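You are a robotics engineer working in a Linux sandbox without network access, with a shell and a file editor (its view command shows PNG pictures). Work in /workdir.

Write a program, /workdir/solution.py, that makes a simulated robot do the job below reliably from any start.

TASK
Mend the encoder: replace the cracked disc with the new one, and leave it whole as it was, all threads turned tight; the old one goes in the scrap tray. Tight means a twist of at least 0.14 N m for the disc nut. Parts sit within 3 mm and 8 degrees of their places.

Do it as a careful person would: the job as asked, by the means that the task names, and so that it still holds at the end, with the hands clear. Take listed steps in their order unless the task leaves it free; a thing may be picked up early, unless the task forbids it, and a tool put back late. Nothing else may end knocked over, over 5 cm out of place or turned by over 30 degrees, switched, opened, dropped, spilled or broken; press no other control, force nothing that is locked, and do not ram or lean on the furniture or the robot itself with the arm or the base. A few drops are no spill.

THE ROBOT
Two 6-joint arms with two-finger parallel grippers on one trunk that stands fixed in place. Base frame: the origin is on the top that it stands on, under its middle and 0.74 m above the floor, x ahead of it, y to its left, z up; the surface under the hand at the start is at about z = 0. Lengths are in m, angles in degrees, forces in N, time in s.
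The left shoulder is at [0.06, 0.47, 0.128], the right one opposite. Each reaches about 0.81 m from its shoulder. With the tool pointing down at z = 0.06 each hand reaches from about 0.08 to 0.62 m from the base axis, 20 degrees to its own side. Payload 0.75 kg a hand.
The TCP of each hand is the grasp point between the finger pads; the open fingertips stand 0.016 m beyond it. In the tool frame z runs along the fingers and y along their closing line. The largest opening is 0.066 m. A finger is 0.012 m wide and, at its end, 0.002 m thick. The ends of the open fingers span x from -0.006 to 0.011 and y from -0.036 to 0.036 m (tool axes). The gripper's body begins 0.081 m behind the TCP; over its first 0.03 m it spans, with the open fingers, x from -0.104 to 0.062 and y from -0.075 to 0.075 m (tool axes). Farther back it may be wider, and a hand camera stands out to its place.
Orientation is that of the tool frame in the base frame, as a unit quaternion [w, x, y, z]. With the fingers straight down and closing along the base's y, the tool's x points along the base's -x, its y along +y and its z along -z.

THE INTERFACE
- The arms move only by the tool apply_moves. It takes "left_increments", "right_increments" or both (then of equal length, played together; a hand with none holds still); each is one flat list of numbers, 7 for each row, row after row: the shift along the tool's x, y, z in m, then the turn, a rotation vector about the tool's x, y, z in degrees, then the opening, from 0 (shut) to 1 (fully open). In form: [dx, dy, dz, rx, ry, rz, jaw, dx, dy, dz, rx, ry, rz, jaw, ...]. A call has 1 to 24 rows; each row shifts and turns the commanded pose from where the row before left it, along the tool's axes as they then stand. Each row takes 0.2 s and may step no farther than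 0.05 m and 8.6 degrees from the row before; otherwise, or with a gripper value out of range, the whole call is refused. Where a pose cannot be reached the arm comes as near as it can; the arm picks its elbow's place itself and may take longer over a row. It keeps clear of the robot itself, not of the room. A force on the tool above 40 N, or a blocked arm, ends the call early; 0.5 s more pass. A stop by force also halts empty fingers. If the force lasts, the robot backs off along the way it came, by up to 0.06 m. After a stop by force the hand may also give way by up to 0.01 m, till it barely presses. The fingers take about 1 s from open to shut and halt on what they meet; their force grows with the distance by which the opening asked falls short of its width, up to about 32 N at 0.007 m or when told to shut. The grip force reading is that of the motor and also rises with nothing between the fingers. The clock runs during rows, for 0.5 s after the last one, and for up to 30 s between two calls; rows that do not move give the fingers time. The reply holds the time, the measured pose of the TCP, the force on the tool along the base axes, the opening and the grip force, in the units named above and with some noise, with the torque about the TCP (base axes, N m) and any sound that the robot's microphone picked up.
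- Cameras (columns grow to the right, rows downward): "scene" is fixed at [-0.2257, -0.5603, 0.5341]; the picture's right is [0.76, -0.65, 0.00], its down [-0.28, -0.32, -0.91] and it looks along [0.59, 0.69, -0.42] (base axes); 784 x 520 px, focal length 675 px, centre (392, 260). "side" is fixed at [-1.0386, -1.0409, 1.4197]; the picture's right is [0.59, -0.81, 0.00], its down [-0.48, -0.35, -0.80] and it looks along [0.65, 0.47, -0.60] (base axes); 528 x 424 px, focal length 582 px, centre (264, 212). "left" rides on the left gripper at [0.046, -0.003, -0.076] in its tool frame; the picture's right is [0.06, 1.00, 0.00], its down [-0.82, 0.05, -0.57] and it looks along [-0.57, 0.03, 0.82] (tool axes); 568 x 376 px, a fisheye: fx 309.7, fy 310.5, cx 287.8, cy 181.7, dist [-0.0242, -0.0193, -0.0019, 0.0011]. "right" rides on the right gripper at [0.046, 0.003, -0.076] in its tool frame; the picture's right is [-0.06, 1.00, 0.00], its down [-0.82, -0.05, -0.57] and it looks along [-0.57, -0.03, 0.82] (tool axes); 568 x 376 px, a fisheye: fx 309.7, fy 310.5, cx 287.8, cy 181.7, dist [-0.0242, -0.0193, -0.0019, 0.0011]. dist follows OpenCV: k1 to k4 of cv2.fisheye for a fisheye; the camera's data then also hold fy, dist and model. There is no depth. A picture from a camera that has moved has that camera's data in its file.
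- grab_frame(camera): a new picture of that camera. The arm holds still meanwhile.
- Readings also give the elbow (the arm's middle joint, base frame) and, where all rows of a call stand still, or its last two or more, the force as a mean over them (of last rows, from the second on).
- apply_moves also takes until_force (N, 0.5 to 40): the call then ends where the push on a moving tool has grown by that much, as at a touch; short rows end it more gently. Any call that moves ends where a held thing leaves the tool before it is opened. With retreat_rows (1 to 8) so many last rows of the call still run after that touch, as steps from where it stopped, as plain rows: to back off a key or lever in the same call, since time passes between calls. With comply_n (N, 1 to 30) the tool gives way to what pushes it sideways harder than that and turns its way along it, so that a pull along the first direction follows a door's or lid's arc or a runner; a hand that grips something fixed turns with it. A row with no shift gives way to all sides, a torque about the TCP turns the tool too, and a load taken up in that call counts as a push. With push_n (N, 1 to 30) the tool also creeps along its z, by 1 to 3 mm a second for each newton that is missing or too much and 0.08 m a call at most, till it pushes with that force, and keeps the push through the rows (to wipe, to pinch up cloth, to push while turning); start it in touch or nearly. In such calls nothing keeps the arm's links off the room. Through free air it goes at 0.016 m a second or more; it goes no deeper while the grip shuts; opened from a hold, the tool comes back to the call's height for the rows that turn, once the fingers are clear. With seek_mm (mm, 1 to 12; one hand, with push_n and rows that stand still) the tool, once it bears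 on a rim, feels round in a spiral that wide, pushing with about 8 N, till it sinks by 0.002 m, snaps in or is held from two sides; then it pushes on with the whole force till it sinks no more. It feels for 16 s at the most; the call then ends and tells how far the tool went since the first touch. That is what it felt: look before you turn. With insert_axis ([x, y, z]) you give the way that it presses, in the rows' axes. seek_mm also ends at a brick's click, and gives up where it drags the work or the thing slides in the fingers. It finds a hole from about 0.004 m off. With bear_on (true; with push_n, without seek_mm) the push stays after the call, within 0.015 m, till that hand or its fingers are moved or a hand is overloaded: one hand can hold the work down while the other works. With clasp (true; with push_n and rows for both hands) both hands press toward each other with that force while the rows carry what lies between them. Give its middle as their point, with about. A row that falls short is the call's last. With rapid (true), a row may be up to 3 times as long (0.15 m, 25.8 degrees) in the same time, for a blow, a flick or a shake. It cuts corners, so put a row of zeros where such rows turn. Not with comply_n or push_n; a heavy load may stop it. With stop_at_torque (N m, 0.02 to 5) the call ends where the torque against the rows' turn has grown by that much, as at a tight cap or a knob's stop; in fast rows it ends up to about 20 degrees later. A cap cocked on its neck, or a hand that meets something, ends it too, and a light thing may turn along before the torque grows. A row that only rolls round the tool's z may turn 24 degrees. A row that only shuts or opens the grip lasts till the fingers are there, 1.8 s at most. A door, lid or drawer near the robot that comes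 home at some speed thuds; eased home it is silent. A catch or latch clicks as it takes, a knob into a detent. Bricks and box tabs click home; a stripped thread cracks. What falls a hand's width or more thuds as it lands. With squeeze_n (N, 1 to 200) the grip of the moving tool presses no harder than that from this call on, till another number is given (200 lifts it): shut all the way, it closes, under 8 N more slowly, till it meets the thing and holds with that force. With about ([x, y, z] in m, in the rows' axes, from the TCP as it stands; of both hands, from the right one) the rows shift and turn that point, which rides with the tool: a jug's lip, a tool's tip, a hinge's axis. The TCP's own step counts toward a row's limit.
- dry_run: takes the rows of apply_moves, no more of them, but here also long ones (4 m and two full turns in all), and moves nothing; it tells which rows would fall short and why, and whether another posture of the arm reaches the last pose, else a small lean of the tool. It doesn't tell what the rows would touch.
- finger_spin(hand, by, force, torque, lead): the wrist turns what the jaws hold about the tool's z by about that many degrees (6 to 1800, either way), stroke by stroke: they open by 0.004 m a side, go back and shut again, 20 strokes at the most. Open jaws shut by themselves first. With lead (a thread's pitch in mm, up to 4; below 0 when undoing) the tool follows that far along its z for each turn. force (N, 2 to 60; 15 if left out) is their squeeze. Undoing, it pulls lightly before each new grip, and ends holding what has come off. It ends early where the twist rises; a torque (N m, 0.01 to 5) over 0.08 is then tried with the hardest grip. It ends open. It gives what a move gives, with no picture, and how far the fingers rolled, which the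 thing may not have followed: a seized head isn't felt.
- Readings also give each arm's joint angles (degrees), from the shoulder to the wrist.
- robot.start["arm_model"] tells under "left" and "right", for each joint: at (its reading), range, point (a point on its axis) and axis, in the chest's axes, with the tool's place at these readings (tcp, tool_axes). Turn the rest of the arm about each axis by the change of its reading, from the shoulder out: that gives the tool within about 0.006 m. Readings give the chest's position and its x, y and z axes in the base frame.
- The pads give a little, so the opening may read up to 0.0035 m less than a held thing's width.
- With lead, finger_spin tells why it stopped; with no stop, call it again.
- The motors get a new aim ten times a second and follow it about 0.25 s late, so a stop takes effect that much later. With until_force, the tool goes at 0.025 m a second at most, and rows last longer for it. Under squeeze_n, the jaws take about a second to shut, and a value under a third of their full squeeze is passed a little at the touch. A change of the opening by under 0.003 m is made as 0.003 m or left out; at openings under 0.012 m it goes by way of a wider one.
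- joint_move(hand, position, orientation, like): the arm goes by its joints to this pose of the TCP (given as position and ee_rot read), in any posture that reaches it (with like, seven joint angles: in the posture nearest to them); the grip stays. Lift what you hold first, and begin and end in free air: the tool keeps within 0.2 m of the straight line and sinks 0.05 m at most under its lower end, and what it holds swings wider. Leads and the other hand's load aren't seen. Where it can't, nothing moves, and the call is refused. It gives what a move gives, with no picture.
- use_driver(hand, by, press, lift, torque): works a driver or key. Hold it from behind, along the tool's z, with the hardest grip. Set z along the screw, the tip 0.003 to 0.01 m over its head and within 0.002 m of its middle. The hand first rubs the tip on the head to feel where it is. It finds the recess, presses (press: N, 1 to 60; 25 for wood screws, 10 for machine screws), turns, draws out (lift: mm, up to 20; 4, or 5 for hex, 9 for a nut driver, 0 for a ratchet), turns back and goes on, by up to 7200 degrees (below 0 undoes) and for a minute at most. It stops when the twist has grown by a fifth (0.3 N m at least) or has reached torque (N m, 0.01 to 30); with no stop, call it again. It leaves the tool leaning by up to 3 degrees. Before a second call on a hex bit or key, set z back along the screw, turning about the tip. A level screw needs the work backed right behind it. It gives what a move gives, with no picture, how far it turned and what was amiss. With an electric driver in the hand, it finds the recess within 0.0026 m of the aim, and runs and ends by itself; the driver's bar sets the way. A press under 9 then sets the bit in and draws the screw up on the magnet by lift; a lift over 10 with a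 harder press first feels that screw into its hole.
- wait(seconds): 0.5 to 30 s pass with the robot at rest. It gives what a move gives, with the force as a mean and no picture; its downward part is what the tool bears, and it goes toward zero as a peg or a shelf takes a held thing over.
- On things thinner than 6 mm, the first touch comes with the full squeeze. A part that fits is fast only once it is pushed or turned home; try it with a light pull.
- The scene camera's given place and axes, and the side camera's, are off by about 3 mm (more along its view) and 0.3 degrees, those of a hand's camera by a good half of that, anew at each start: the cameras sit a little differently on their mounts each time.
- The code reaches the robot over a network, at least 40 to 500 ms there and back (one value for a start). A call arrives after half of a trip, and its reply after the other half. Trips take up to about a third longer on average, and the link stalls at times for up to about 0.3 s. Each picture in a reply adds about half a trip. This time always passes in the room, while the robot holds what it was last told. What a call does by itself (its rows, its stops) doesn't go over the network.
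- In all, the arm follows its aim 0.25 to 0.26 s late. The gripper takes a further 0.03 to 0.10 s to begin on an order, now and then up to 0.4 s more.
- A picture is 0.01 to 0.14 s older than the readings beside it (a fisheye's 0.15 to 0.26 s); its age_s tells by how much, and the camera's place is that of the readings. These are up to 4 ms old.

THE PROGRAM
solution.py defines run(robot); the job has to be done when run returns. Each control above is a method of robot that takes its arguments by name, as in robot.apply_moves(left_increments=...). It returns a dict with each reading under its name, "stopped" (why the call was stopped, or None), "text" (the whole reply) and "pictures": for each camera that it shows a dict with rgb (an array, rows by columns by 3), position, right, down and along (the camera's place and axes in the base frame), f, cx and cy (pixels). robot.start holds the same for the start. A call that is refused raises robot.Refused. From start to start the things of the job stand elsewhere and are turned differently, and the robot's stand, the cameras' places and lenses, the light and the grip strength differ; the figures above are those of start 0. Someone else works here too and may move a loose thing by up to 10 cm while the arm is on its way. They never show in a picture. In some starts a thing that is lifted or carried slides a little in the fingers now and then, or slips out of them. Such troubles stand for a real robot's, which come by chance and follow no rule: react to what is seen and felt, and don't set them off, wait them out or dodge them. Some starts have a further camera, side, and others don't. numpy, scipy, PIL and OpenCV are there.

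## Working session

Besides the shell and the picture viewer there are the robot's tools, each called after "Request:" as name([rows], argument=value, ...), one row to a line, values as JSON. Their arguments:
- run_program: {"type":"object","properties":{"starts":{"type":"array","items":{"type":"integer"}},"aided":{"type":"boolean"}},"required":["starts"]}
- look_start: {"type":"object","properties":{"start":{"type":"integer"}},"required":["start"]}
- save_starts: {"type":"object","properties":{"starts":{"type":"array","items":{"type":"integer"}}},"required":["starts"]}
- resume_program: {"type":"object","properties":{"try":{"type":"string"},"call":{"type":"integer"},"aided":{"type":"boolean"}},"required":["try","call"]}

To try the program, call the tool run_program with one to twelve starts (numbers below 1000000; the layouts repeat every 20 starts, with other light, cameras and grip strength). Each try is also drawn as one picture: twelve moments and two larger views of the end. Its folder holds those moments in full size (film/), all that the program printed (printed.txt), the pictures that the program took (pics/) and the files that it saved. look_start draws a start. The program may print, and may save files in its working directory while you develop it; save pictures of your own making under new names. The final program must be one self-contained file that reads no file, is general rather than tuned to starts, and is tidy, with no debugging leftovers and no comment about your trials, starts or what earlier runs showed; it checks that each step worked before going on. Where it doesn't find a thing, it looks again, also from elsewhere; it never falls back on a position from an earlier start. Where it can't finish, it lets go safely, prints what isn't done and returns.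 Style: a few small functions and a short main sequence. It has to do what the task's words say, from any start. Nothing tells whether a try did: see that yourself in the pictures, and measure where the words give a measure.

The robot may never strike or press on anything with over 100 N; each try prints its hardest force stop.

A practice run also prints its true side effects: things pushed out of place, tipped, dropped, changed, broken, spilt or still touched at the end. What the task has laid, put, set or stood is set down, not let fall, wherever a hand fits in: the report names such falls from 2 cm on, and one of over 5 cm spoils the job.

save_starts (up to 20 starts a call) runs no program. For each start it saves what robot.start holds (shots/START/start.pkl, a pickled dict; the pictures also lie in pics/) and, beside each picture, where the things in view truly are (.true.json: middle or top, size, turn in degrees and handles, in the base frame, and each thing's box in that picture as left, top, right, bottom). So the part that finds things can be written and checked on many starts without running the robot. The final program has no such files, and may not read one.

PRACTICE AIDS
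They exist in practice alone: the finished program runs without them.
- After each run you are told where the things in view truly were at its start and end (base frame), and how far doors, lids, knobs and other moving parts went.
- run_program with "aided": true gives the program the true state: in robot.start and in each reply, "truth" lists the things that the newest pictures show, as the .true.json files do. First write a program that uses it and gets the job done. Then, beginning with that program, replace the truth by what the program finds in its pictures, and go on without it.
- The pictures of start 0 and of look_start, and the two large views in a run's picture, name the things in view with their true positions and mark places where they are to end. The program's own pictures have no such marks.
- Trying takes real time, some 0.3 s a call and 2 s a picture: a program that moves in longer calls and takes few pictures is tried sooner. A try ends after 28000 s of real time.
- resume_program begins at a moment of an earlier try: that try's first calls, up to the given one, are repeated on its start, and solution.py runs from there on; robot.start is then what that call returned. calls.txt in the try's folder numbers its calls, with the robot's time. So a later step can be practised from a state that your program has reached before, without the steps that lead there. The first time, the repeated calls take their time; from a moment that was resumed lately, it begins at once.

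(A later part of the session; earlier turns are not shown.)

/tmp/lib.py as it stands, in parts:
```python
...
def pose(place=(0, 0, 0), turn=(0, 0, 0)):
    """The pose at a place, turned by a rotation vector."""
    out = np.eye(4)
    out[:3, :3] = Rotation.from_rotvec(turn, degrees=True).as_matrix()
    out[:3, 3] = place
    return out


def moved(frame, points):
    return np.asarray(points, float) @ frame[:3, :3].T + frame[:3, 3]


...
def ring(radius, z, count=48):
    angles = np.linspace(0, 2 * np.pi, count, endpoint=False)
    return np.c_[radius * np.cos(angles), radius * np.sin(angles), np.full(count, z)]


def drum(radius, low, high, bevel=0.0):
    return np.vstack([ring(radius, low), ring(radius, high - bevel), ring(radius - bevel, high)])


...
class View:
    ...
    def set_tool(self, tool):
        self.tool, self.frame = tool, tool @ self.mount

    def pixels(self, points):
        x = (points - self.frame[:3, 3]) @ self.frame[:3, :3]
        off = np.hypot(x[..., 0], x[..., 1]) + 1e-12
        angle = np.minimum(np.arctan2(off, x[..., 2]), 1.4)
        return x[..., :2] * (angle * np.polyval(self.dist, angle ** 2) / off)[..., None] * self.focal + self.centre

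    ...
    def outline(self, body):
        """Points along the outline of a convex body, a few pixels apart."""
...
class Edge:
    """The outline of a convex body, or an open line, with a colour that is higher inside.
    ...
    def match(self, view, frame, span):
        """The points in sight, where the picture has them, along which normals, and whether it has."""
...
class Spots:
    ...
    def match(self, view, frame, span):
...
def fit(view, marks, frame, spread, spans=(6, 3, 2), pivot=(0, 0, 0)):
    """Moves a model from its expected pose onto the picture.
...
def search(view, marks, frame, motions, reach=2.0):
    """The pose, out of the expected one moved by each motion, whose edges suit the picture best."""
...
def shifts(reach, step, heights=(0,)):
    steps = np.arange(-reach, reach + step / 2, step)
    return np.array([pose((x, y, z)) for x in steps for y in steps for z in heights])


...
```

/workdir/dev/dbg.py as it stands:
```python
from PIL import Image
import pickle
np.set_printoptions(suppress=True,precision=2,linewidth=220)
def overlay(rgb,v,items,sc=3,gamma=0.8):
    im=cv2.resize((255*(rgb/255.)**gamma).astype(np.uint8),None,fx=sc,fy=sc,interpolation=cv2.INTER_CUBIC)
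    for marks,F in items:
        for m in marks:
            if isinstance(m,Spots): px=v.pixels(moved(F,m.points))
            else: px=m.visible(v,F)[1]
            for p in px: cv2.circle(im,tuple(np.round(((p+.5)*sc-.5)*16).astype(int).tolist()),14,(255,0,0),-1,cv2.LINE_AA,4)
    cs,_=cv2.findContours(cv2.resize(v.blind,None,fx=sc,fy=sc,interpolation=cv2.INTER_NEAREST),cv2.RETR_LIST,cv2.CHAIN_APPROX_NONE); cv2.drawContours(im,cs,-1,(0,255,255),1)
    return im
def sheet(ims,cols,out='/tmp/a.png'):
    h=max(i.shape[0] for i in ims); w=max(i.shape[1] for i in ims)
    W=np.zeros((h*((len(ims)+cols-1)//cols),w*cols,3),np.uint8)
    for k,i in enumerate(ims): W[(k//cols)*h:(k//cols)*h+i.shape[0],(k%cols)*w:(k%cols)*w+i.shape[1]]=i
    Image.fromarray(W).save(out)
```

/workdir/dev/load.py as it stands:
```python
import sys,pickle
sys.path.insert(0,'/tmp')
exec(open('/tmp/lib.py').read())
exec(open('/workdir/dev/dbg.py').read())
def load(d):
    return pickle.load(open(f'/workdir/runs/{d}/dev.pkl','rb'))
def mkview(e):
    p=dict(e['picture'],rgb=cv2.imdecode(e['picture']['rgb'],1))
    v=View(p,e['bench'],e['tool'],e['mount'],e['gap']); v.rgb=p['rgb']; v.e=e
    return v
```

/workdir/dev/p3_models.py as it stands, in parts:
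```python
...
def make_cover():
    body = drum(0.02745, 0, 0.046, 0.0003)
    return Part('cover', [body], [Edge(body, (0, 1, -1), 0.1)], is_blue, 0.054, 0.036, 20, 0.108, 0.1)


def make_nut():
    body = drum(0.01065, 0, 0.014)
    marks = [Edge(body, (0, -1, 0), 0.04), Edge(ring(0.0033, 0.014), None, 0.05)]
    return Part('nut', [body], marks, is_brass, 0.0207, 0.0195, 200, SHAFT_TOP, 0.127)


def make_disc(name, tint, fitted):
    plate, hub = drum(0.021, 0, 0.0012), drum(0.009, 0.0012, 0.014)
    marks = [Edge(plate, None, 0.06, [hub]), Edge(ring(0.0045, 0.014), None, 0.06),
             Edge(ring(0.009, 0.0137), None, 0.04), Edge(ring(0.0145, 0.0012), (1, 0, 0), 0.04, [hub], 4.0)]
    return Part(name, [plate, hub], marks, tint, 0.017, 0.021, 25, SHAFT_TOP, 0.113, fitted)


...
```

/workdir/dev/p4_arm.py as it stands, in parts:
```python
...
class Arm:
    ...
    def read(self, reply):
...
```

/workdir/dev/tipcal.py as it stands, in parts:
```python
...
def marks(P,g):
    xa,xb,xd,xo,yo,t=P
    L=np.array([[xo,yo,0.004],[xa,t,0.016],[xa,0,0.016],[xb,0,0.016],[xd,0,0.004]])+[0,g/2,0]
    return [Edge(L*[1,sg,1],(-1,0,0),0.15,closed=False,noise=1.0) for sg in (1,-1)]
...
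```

View /tmp/a.png

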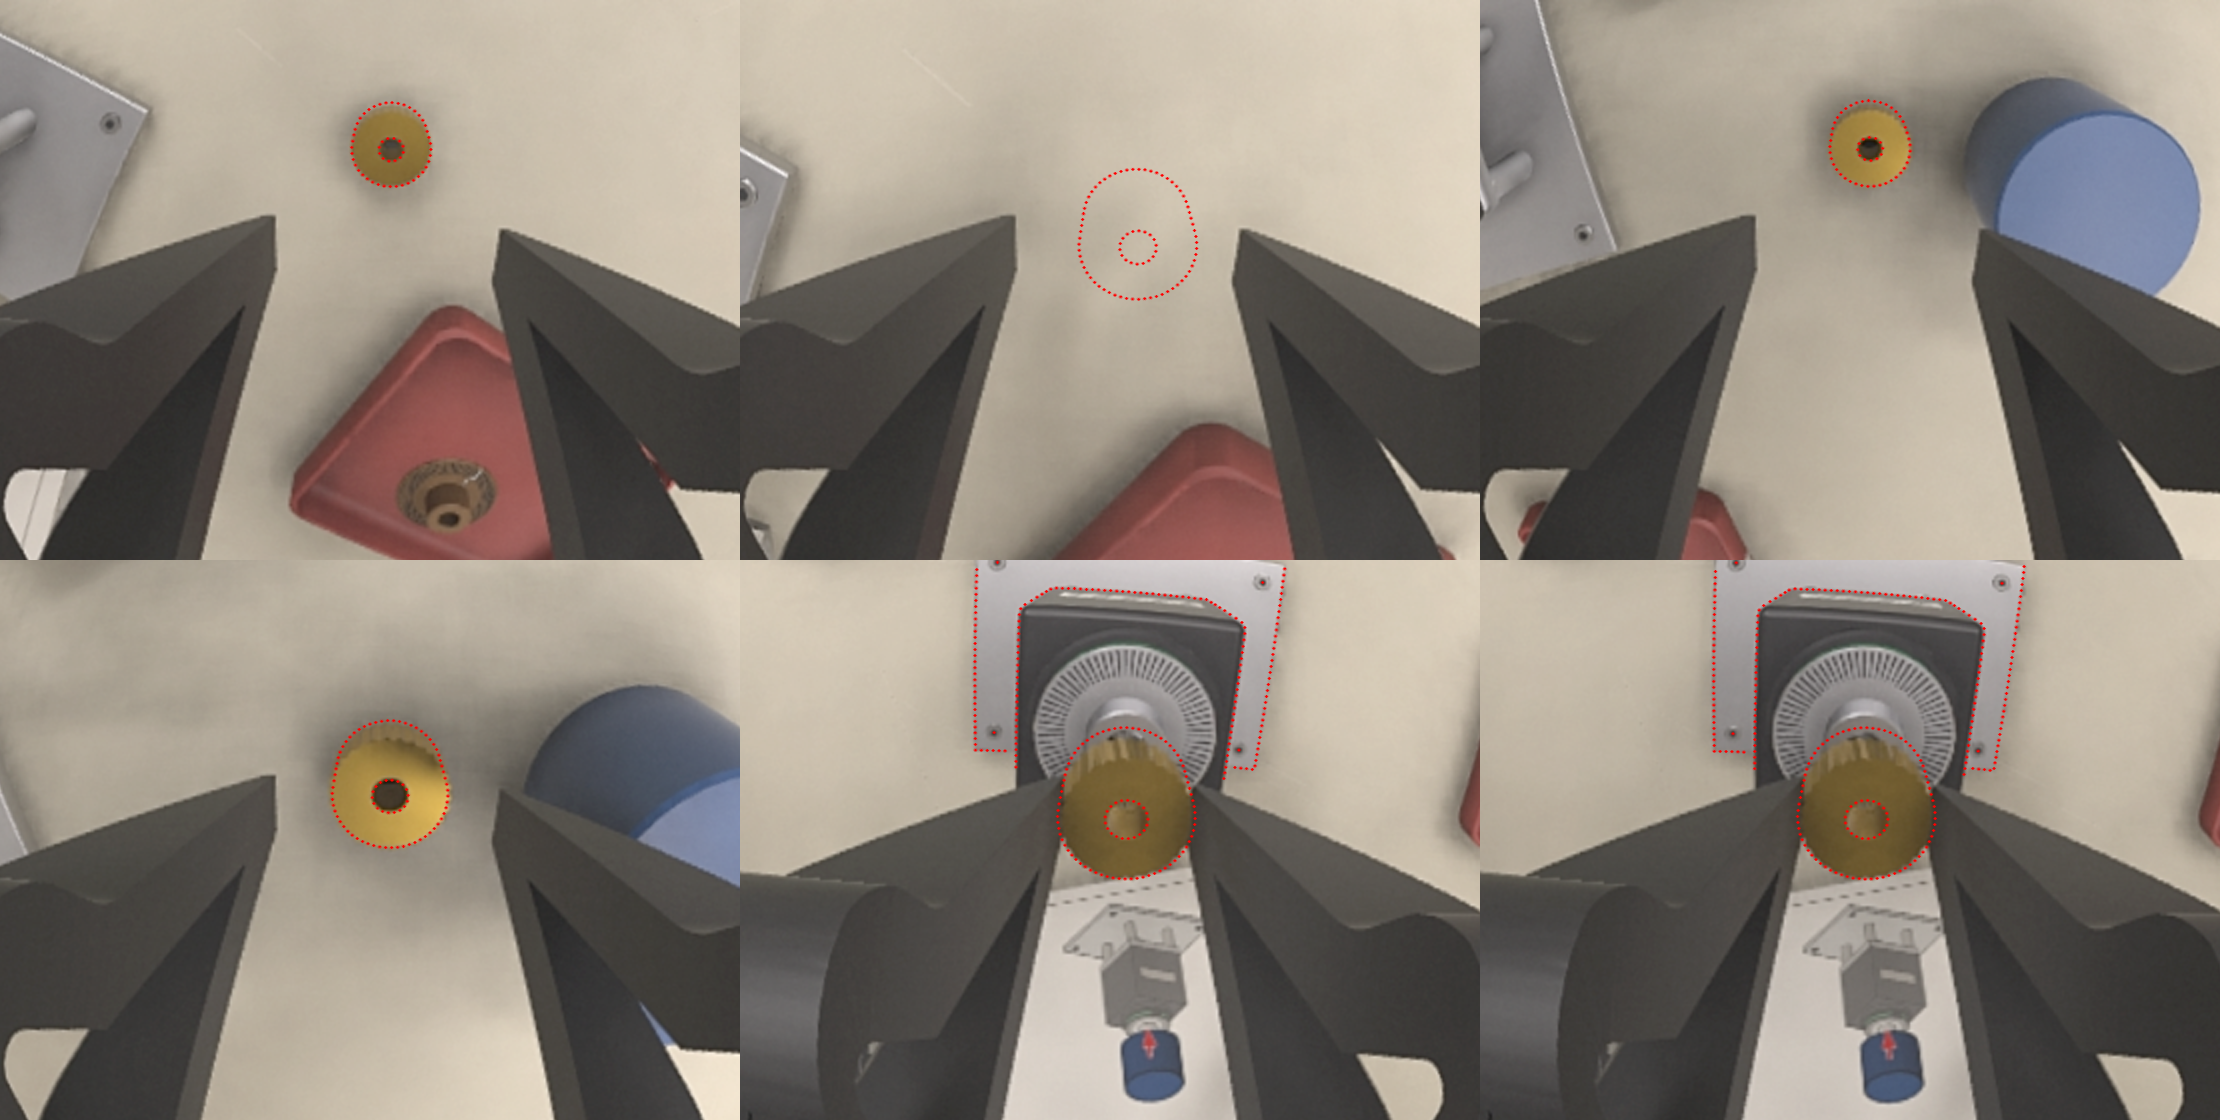

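```bash
cd /workdir; cat > dev/mtest.py <<'EOF'
exec(open('/workdir/dev/load.py').read())
import glob,os
def say(*a): pass
def note(*a): pass
def nut_with(marks):
    p=make_nut(); p.marks=marks(p.bodies[0]); return p
variants={'old':make_nut(),
 'any':nut_with(lambda b:[Edge(b,None,0.05),Edge(ring(0.0033,0.014),None,0.05)]),
 'any.08':nut_with(lambda b:[Edge(b,None,0.08),Edge(ring(0.0033,0.014),None,0.05)]),
}
for run in ['024_start0']+[os.path.basename(d) for d in sorted(glob.glob('runs/026_*'))]:
    D=load(run)
    for n,name,F,tool in D['notes']:
        if name!='nut': continue
        v=mkview(D['views'][n]); v.set_tool(tool); held=v.e['held']
        out=[]
        for k,p in variants.items():
            res=[]
            for d in [(0,0,0),(.002,.001,.002),(-.002,-.001,-.002)]:
                f,_=search(v,p.marks,pose(d)@F,shifts(.004,.001,(-.003,0,.003)))
                f,ag=fit(v,p.marks,f,[0.002,0.001,0.001,0,0,0] if held else [0.002,0.002,0.003,1,1,0],(4,3,2),(0,0,p.height/2))
                res.append((f[:3,3]-F[:3,3])*1000)
            out.append(f'{k} {np.array(ag)} {np.mean(res,0)} sd{np.std(res,0)}')
        print(run,n,held,' | '.join(out))
EOF
python3 dev/mtest.py
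```

```text
024_start0 31 None old [0.95 1.  ] [-0.32 -0.15  1.26] sd[0.27 0.14 0.96] | any [1. 1.] [-0.25 -0.11  1.13] sd[0.37 0.18 1.3 ] | any.08 [1. 1.] [-0.19 -0.08  0.95] sd[0.13 0.07 0.49]
024_start0 32 None old [0.77 1.  ] [ 0.09  0.06 -0.05] sd[0.07 0.04 0.16] | any [0.85 1.  ] [-0.23 -0.15  0.73] sd[0.1  0.05 0.21] | any.08 [0.83 1.  ] [-0.06 -0.05  0.36] sd[0.12 0.06 0.25]
024_start0 33 nut old [0.7  0.62] [0.01 0.   0.02] sd[0.77 0.05 1.14] | any [0.72 0.62] [-0.01  0.    0.11] sd[0.76 0.06 1.12] | any.08 [0.72 0.62] [-0.01  0.    0.11] sd[0.76 0.06 1.12]
024_start0 34 nut old [0.69 0.67] [ 0.27 -0.03 -0.38] sd[0.48 0.04 0.7 ] | any [0.85 0.95] [-0.53  0.04  0.88] sd[0.19 0.01 0.32] | any.08 [0.76 0.77] [-0.12 -0.    0.26] sd[0.59 0.06 0.92]
024_start0 35 nut old [0.72 0.71] [ 0.55 -0.05 -0.79] sd[0.5  0.05 0.72] | any [0.76 0.71] [ 0.63 -0.05 -0.79] sd[0.42 0.04 0.62] | any.08 [0.76 0.71] [ 0.63 -0.05 -0.79] sd[0.42 0.04 0.62]
024_start0 36 nut old [0.71 0.67] [-0.04  0.01  0.1 ] sd[0.88 0.05 1.28] | any [0.7  0.91] [-0.28  0.01  0.44] sd[0.61 0.06 0.95] | any.08 [0.7  0.91] [-0.28  0.01  0.44] sd[0.61 0.06 0.95]
026_start1 30 None old [0.79 1.  ] [ 0.07  0.16 -0.35] sd[0.12 0.21 0.63] | any [0.81 1.  ] [-0.17 -0.2   0.97] sd[0.22 0.34 1.1 ] | any.08 [0.83 1.  ] [-0.09 -0.1   0.67] sd[0.22 0.36 1.14]
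026_start1 31 None old [0.85 1.  ] [-0.25 -0.36  0.99] sd[0.21 0.31 0.71] | any [0.88 1.  ] [-0.6  -0.85  2.19] sd[0.14 0.21 0.47] | any.08 [0.86 1.  ] [-0.47 -0.67  1.78] sd[0.08 0.11 0.26]
026_start1 32 nut old [0.74 0.57] [ 0.16  0.03 -0.23] sd[1.03 0.03 1.44] | any [0.72 0.91] [-0.56  0.02  0.85] sd[0.59 0.02 0.77] | any.08 [0.74 0.57] [ 0.18  0.02 -0.16] sd[0.97 0.02 1.36]
026_start1 33 nut old [0.68 0.57] [ 0.67 -0.04 -0.95] sd[0.52 0.02 0.74] | any [0.71 0.95] [-0.49  0.04  0.74] sd[0.88 0.05 1.23] | any.08 [0.69 0.62] [ 0.17  0.   -0.17] sd[1.17 0.07 1.64]
026_start10 27 None old [0.71 1.  ] [ 0.14  0.12 -0.38] sd[0.42 0.29 1.55] | any [0.74 1.  ] [-0.12 -0.07  0.69] sd[0.31 0.22 1.16] | any.08 [0.98 1.  ] [ 0.12  0.11 -0.18] sd[0.52 0.37 1.99]
026_start10 28 None old [0. 0.] [0. 0. 0.] sd[0.82 0.82 2.16] | any [0. 0.] [ 1.33 -1.67  1.  ] sd[3.09 2.36 2.16] | any.08 [0. 0.] [ 1.67 -1.33 -1.  ] sd[2.62 2.62 2.94]
026_start10 32 None old [0.69 1.  ] [-0.01  0.12 -0.35] sd[0.06 0.51 1.51] | any [0.7 1. ] [-0.03 -0.08  0.16] sd[0.08 0.71 2.08] | any.08 [0.65 1.  ] [-0.04 -0.16  0.5 ] sd[0.01 0.16 0.49]
026_start10 33 None old [0.83 1.  ] [-0.05 -0.25  0.67] sd[0.04 0.24 0.48] | any [0.94 1.  ] [-0.04 -0.19  0.53] sd[0.05 0.3  0.61] | any.08 [0.86 1.  ] [-0.05 -0.29  0.73] sd[0.04 0.25 0.49]
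026_start10 34 nut old [0.68 1.  ] [ 1.58  0.15 -2.75] sd[0.42 0.02 0.69] | any [0.71 1.  ] [ 1.69  0.16 -2.82] sd[0.42 0.02 0.69] | any.08 [0.71 1.  ] [ 1.69  0.16 -2.82] sd[0.42 0.02 0.69]
026_start10 35 nut old [0.67 1.  ] [ 1.6   0.12 -2.81] sd[0.38 0.02 0.63] | any [0.68 1.  ] [ 1.63  0.12 -2.78] sd[0.3  0.02 0.55] | any.08 [0.68 1.  ] [ 1.63  0.12 -2.78] sd[0.3  0.02 0.55]
026_start10 36 nut old [0.67 1.  ] [ 1.52  0.12 -2.71] sd[0.4  0.02 0.67] | any [0.68 1.  ] [ 1.63  0.12 -2.77] sd[0.36 0.02 0.61] | any.08 [0.68 1.  ] [ 1.63  0.12 -2.77] sd[0.36 0.02 0.61]
026_start10 37 nut old [0.67 1.  ] [ 1.52  0.14 -2.7 ] sd[0.39 0.02 0.65] | any [0.7 1. ] [ 1.64  0.14 -2.79] sd[0.37 0.02 0.64] | any.08 [0.7 1. ] [ 1.64  0.14 -2.79] sd[0.37 0.02 0.64]
026_start16 33 None old [1. 1.] [ 0.08 -0.01 -0.08] sd[0.21 0.02 0.64] | any [1. 1.] [-0.03 -0.02  0.32] sd[0.43 0.03 1.37] | any.08 [1. 1.] [ 0.03 -0.03  0.16] sd[0.13 0.01 0.44]
026_start16 34 None old [0.8 1. ] [-0.02 -0.    0.18] sd[0.28 0.01 0.52] | any [0.83 1.  ] [-0.47 -0.    1.05] sd[0.24 0.01 0.43] | any.08 [0.81 1.  ] [-0.25 -0.01  0.66] sd[0.17 0.   0.3 ]
026_start16 35 nut old [0.62 0.91] [ 0.2 -0.  -0.4] sd[0.82 0.03 1.27] | any [0.47 0.67] [ 1.05  0.01 -1.77] sd[0.54 0.03 0.99] | any.08 [0.69 0.91] [ 0.12  0.05 -0.27] sd[0.86 0.02 1.32]
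026_start16 36 nut old [0.64 0.57] [ 0.43 -0.03 -0.67] sd[0.36 0.02 0.56] | any [0.68 0.62] [-0.36 -0.    0.51] sd[1.1  0.02 1.57] | any.08 [0.68 0.62] [ 0.39 -0.01 -0.55] sd[0.36 0.01 0.55]
```

```bash
cd /workdir; cat > dev/crops.py <<'EOF'
exec(open('/workdir/dev/load.py').read())
# crops.py part run:view ...
parts={p.name:p for p in (make_cover(),make_nut(),make_disc('cracked disc',0,0),make_disc('new disc',0,0))}
p=parts[sys.argv[1]]; ims=[]; cache={}
for a in sys.argv[2:]:
    run,k=a.split(':'); k=int(k); D=cache.setdefault(run,None) or load(run); cache[run]=D
    n,name,F,tool=[x for x in D['notes'] if x[0]==k and x[1]==p.name][-1]
    v=mkview(D['views'][k]); v.set_tool(tool)
    px=v.pixels(moved(F,np.vstack(p.bodies))); c=(px.min(0)+px.max(0))/2; r=int(np.ptp(px,axis=0).max()/2+10)
    sc=max(2,int(250/r))
    for items in ([],[(p.marks,F)]):
        im=overlay(v.rgb,v,items,sc,0.6); x,y=((c-r)*sc).astype(int).clip(0)
        ims.append(cv2.resize(im[y:y+2*r*sc,x:x+2*r*sc],(480,480)))
sheet(ims,4)
EOF
python3 dev/crops.py nut 024_start0:33 024_start0:32 026_start1:32 026_start1:31 026_start10:34 026_start10:33 026_start16:35 026_start16:34
```

```text
(no output)
```

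View /tmp/a.png

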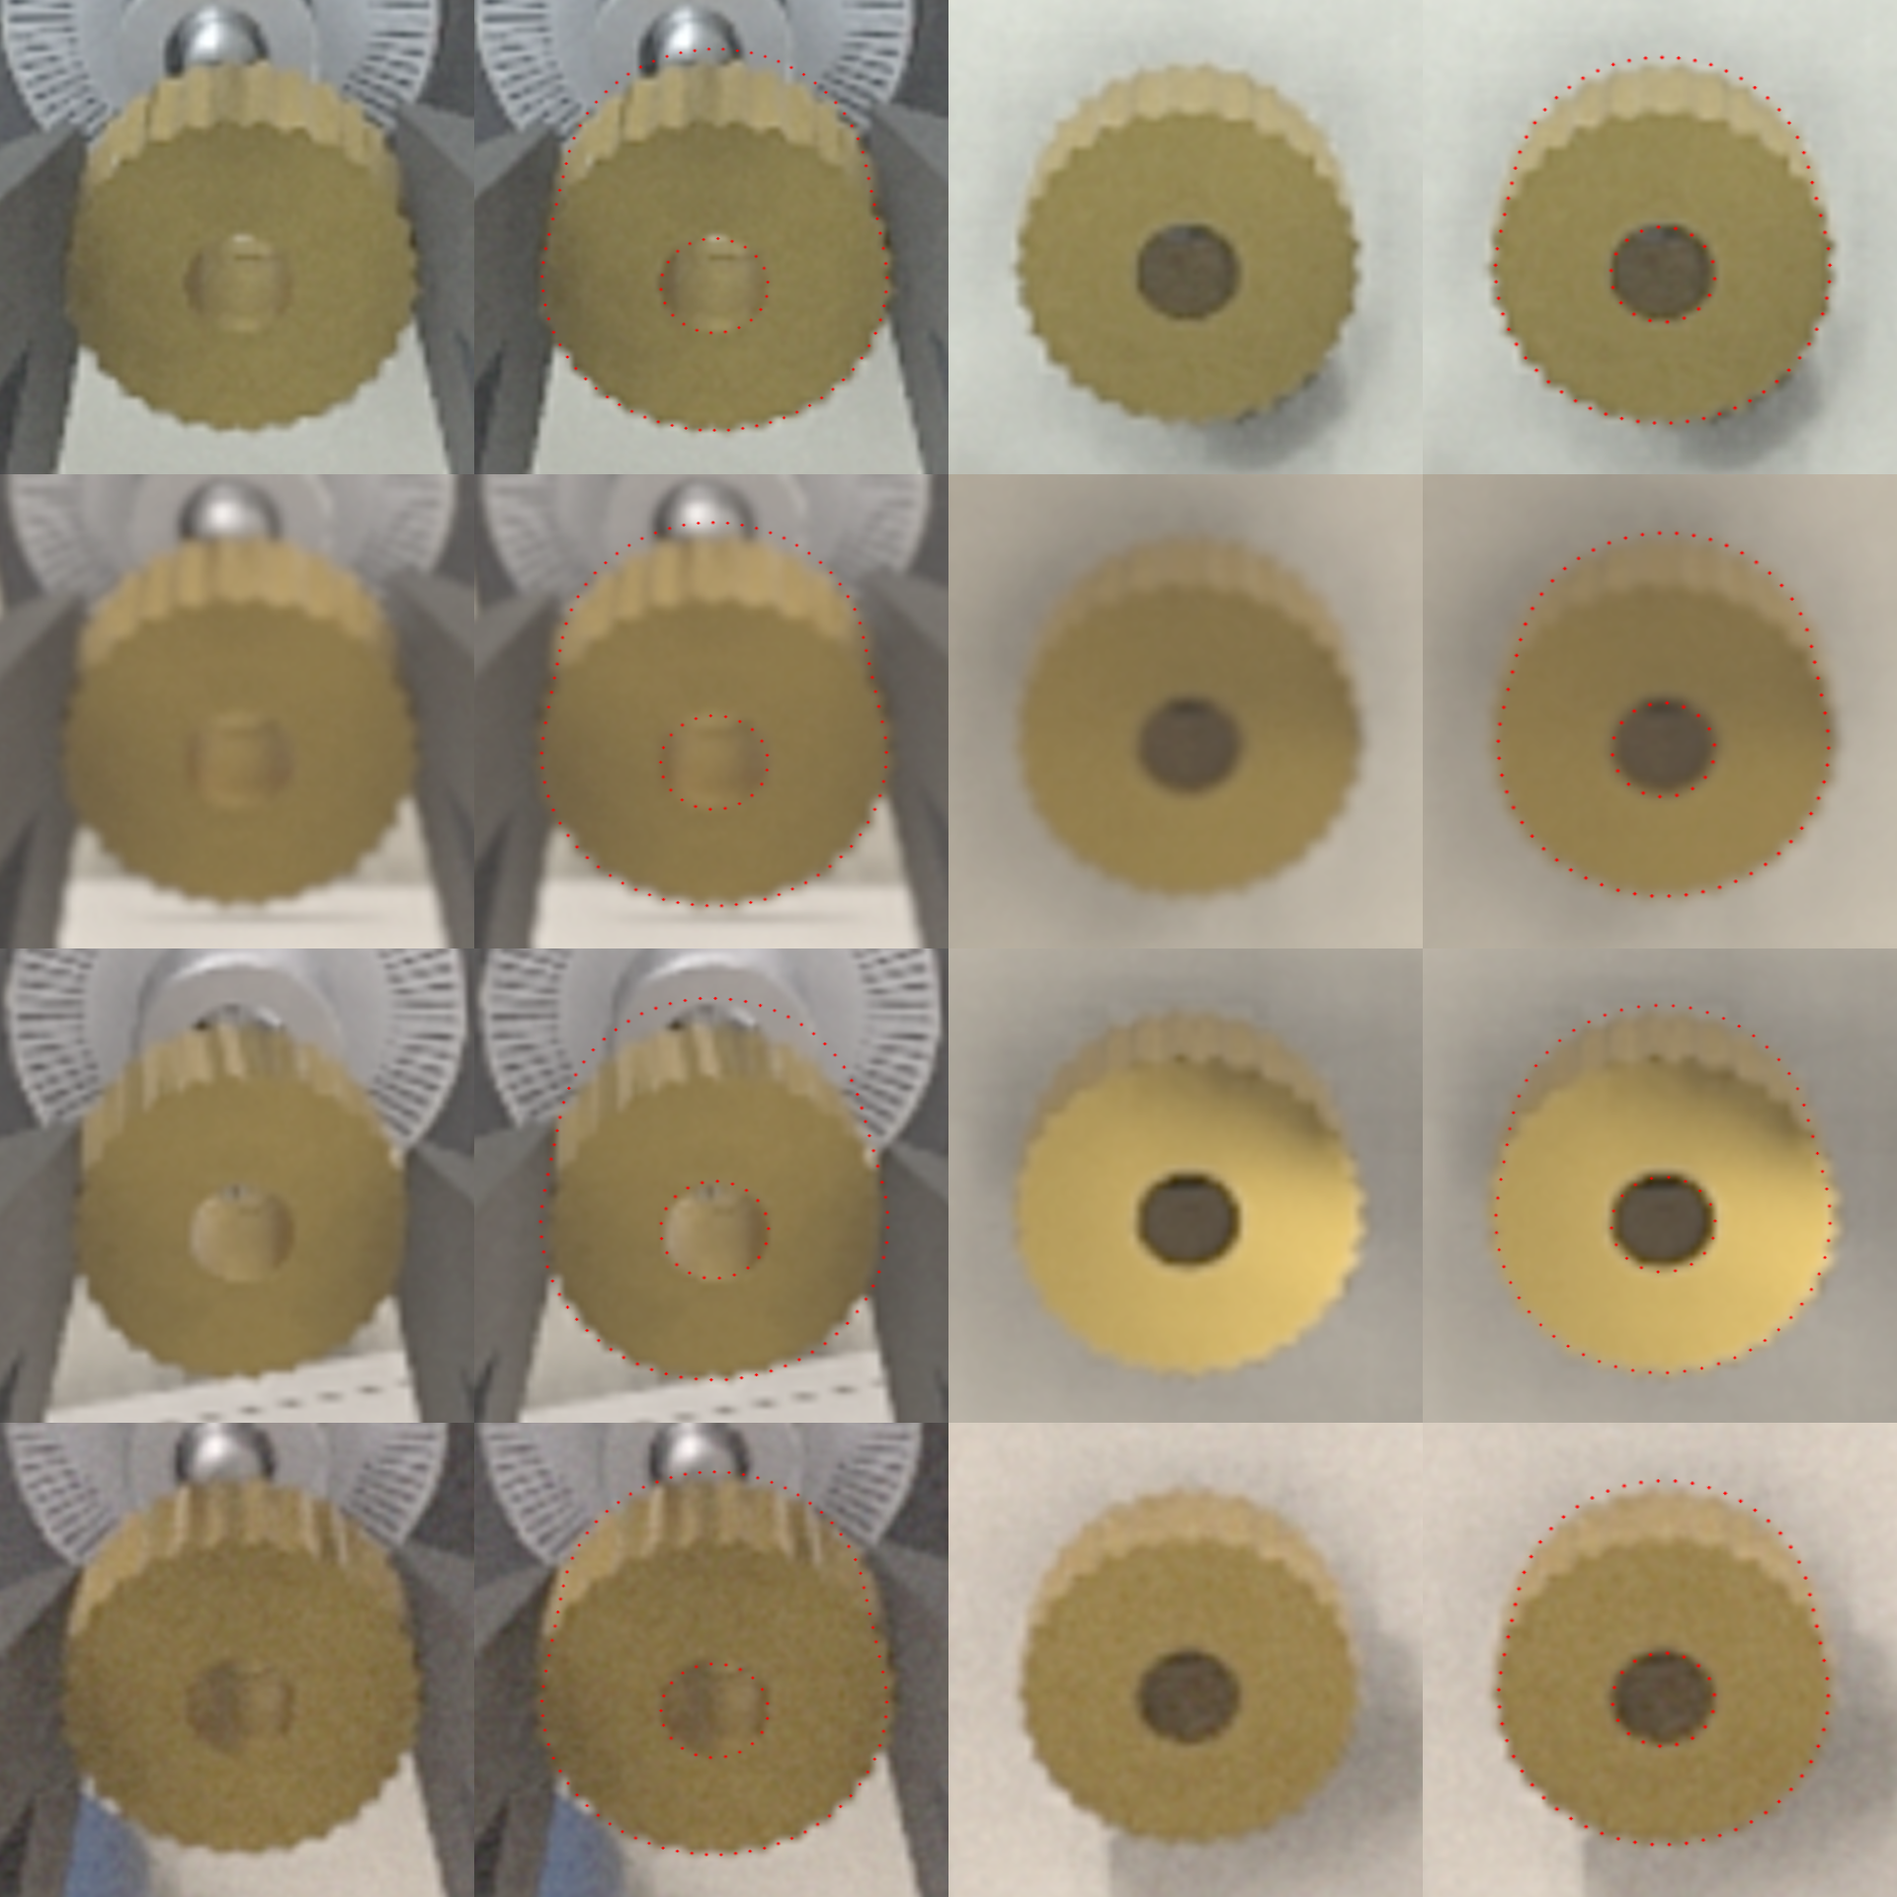

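```bash
cd /workdir; cat > dev/partcal.py <<'EOF'
exec(open('/workdir/dev/load.py').read())
import glob,os
from scipy.optimize import least_squares
def say(*a): pass
def note(*a): pass
runs=['024_start0']+[os.path.basename(d) for d in sorted(glob.glob('runs/026_*'))]
nutviews=[];discviews=[];newviews=[]
for run in runs:
    D=load(run)
    S=[(n,F,tool) for n,name,F,tool in D['notes'] if name=='servo' and D['views'][n]['held'] is None]
    for k,(n,F,tool) in enumerate(S):
        v=mkview(D['views'][n]); v.set_tool(tool)
        (nutviews if k<2 else discviews if k<4 else newviews).append((run,n,v,F))
def resid(mark,v,F):
    pts,tg,nm,seen=mark.match(v,F,3)
    return pts,tg,nm,seen
def cal(views,make,x0,z):
    for run,n,v,F in views:
        x=np.array(x0,float)
        for it in range(4):
            marks=make(x); F0=F@pose((x[0]/1000,x[1]/1000,z))
            M=[m.match(v,F0,2.5) for m in marks]
            def f(y):
                out=[]
                for m,(pts,tg,nm,seen) in zip(make(y),M):
                    body=moved(F@pose((y[0]/1000,y[1]/1000,z)),m.body); poly=v.pixels(v.outline(body)).astype(np.float32)
                    out+= [cv2.pointPolygonTest(poly,tuple(map(float,p)),True) for p in tg[seen]]
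                return np.r_[out,(y-x0)*0.1]
            x=least_squares(f,x,loss='soft_l1',f_scale=.4,diff_step=None,x_scale=1,jac=lambda y:np.stack([(f(y+0.05*e)-f(y-0.05*e))/.1 for e in np.eye(len(y))],1)).x
        print(run,n,x,f'{np.median(np.abs(f(x))):.2f}')
print('nut: x y r low bore')
cal(nutviews,lambda x:[Edge(drum(x[2]/1000,x[3]/1000,.014),None,.05),Edge(ring(x[2]/1000,.014),None,.05)],[0,0,10.65,3],0.127)
print('disc: x y r ztop bore hub')
mk=lambda x:[Edge(drum(x[2]/1000,0,.0012),None,.06,[drum(.009,.0012,.014)]),Edge(ring(x[4]/1000,x[3]/1000),None,.06),Edge(ring(x[5]/1000,x[3]/1000-.0003),None,.04)]
cal(discviews+newviews,mk,[0,0,21,14,4.5,9],0.113)
EOF
python3 dev/partcal.py; python3 dev/crops.py 'new disc' 024_start0:26 024_start0:28 024_start0:30 026_start10:25 026_start10:26 026_start1:29 026_start16:31 026_start16:32; grep -h "measure.*disc" runs/026_start{1,10,16}/printed.txt
```

```text
nut: x y r low bore
024_start0 15 [ 0.33  0.03 10.86  4.33] 0.22
024_start0 16 [ 0.37 -0.02 10.85  4.39] 0.28
026_start1 15 [ 0.29  0.01 10.91  4.83] 0.32
026_start1 16 [ 0.01 -0.02 10.9   5.22] 0.26
026_start10 15 [ 0.24  0.02 10.84  4.56] 0.22
026_start10 16 [ 0.26  0.03 10.86  4.32] 0.26
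026_start11 17 [ 0.18  0.04 10.86  5.01] 0.23
026_start11 18 [ 0.29 -0.05 10.8   4.18] 0.33
026_start16 15 [ 0.23 -0.05 10.88  4.23] 0.29
026_start16 16 [ 0.13  0.03 10.85  4.61] 0.26
026_start3 15 [ 0.32  0.05 10.84  4.54] 0.26
026_start3 16 [ 0.25  0.04 10.89  4.68] 0.25
026_start6 15 [ 0.23  0.03 10.84  4.86] 0.26
026_start6 16 [ 0.22  0.1  10.83  4.41] 0.26
disc: x y r ztop bore hub
024_start0 18 [ 0.27 -0.08 21.26 13.73  4.57  9.13] 0.19
024_start0 19 [ 0.3  -0.12 21.2  13.54  4.63  9.09] 0.19
026_start1 18 [ 0.38 -0.01 21.46 13.84  4.51  9.22] 0.28
026_start1 19 [ 0.43 -0.02 21.35 13.73  4.57  9.16] 0.26
026_start10 18 [ 0.34  0.05 21.31 13.77  4.58  9.18] 0.15
026_start10 19 [ 0.38  0.03 21.25 13.73  4.62  9.14] 0.23
026_start11 20 [ 0.3  -0.03 21.31 13.67  4.6   9.17] 0.16
026_start11 21 [ 0.23 -0.03 21.25 13.72  4.65  9.12] 0.23
026_start16 18 [ 0.4  -0.08 21.28 13.59  4.63  9.13] 0.22
026_start16 19 [ 0.36 -0.03 21.26 13.54  4.61  9.11] 0.27
026_start3 18 [ 0.27  0.   21.35 13.69  4.54  9.2 ] 0.20
026_start3 19 [ 0.4  -0.   21.29 13.63  4.55  9.19] 0.20
026_start6 18 [ 0.37  0.02 21.35 13.65  4.47  9.09] 0.21
026_start6 19 [ 0.24 -0.01 21.28 13.63  4.57  9.14] 0.21
024_start0 30 [ 0.34 -0.48 21.15 14.39  4.67  9.09] 0.25
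026_start1 29 [ 0.   -0.28 21.36 14.87  4.79  8.99] 0.31
026_start10 26 [ 0.21  0.02 21.21 14.75  4.66  9.03] 0.31
026_start16 32 [ 0.43 -0.11 21.2  14.38  4.63  8.95] 0.35
[262s #138]    measure 21 cracked disc [1.   1.   1.   0.84] [124.12  68.25   0.62] [0.12 0.08 0.  ]
[266s #141]    measure 22 cracked disc [1.   1.   0.94 0.3 ] [124.58  67.37   0.4 ] [ 0.58 -0.12  0.  ]
[308s #164]    measure 25 new disc [1.   0.94 0.69 0.94] [ 242.13 -225.42    0.05] [-0.1  -0.18  0.  ]
[314s #168]    measure 26 new disc [1.   1.   0.58 0.83] [ 242.44 -225.81    1.76] [-0.14 -0.83 -0.  ]
[328s #175]    measure 27 new disc [0.76 0.5  0.6  0.83] [272.73 -22.32 152.96] [-1.12  0.27  0.07]
[336s #181]    measure 28 new disc [0.86 0.39 0.7  0.87] [270.63 -23.58 141.34] [-0.97  0.36 -0.16]
[362s #197]    measure 29 new disc [0.98 0.74 0.66 0.48] [269.78 -23.26 115.01] [-0.62  0.87  0.  ]
[260s #133]    measure 22 new disc [1.   0.88 0.79 0.84] [162.37  -2.34   4.56] [-0.24 -0.22  0.  ]
[265s #136]    measure 23 new disc [1.   1.   0.64 0.71] [162.77  -2.03   5.66] [-0.32 -0.61 -0.  ]
[279s #143]    measure 24 new disc [0.84 0.79 0.55 0.18] [276.44  92.72 153.05] [-0.5   0.12  0.45]
[282s #145]    measure 25 new disc [0.93 0.83 0.72 0.12] [275.34  91.37 140.19] [-1.12 -0.24  0.3 ]
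[306s #159]    measure 26 new disc [0.97 0.7  0.74 0.59] [275.79  91.15 114.45] [-0.05  0.64  0.  ]
[223s #131]    measure 21 cracked disc [1.   1.   1.   0.85] [252.83  55.06  -1.37] [ 0.21 -0.17  0.  ]
[226s #133]    measure 22 cracked disc [1.   1.   0.98 0.4 ] [251.91  54.79  -0.75] [ 0.41 -0.24 -0.  ]
[262s #155]    measure 25 new disc [1.   0.88 0.68 0.8 ] [ 190.21 -240.68    1.15] [0.03 0.01 0.  ]
[264s #157]    measure 26 new disc [1.   1.   0.74 0.75] [ 190.14 -240.67    1.65] [-0.25 -0.66  0.  ]
[276s #164]    measure 27 new disc [0.96 0.79 0.68 0.1 ] [129.51 -26.06 154.3 ] [-1.03  0.3   0.04]
[279s #167]    measure 28 new disc [0.99 0.86 0.75 0.06] [130.21 -24.43 139.87] [-0.27  0.04  0.02]
[292s #176]    measure 29 new disc [0.73 0.52 0.91 0.86] [132.47 -22.32 152.63] [-2.01  0.39 -0.07]
[296s #180]    measure 30 new disc [0.99 0.79 0.59 0.03] [129.1  -23.95 142.57] [-1.05  0.07  0.04]
[302s #185]    measure 31 new disc [1.   0.79 0.6  0.03] [130.93 -24.59 139.58] [-0.98  0.03 -0.39]
[323s #200]    measure 32 new disc [0.99 0.87 0.68 0.76] [130.65 -24.43 113.92] [-0.6   0.73  0.  ]
```

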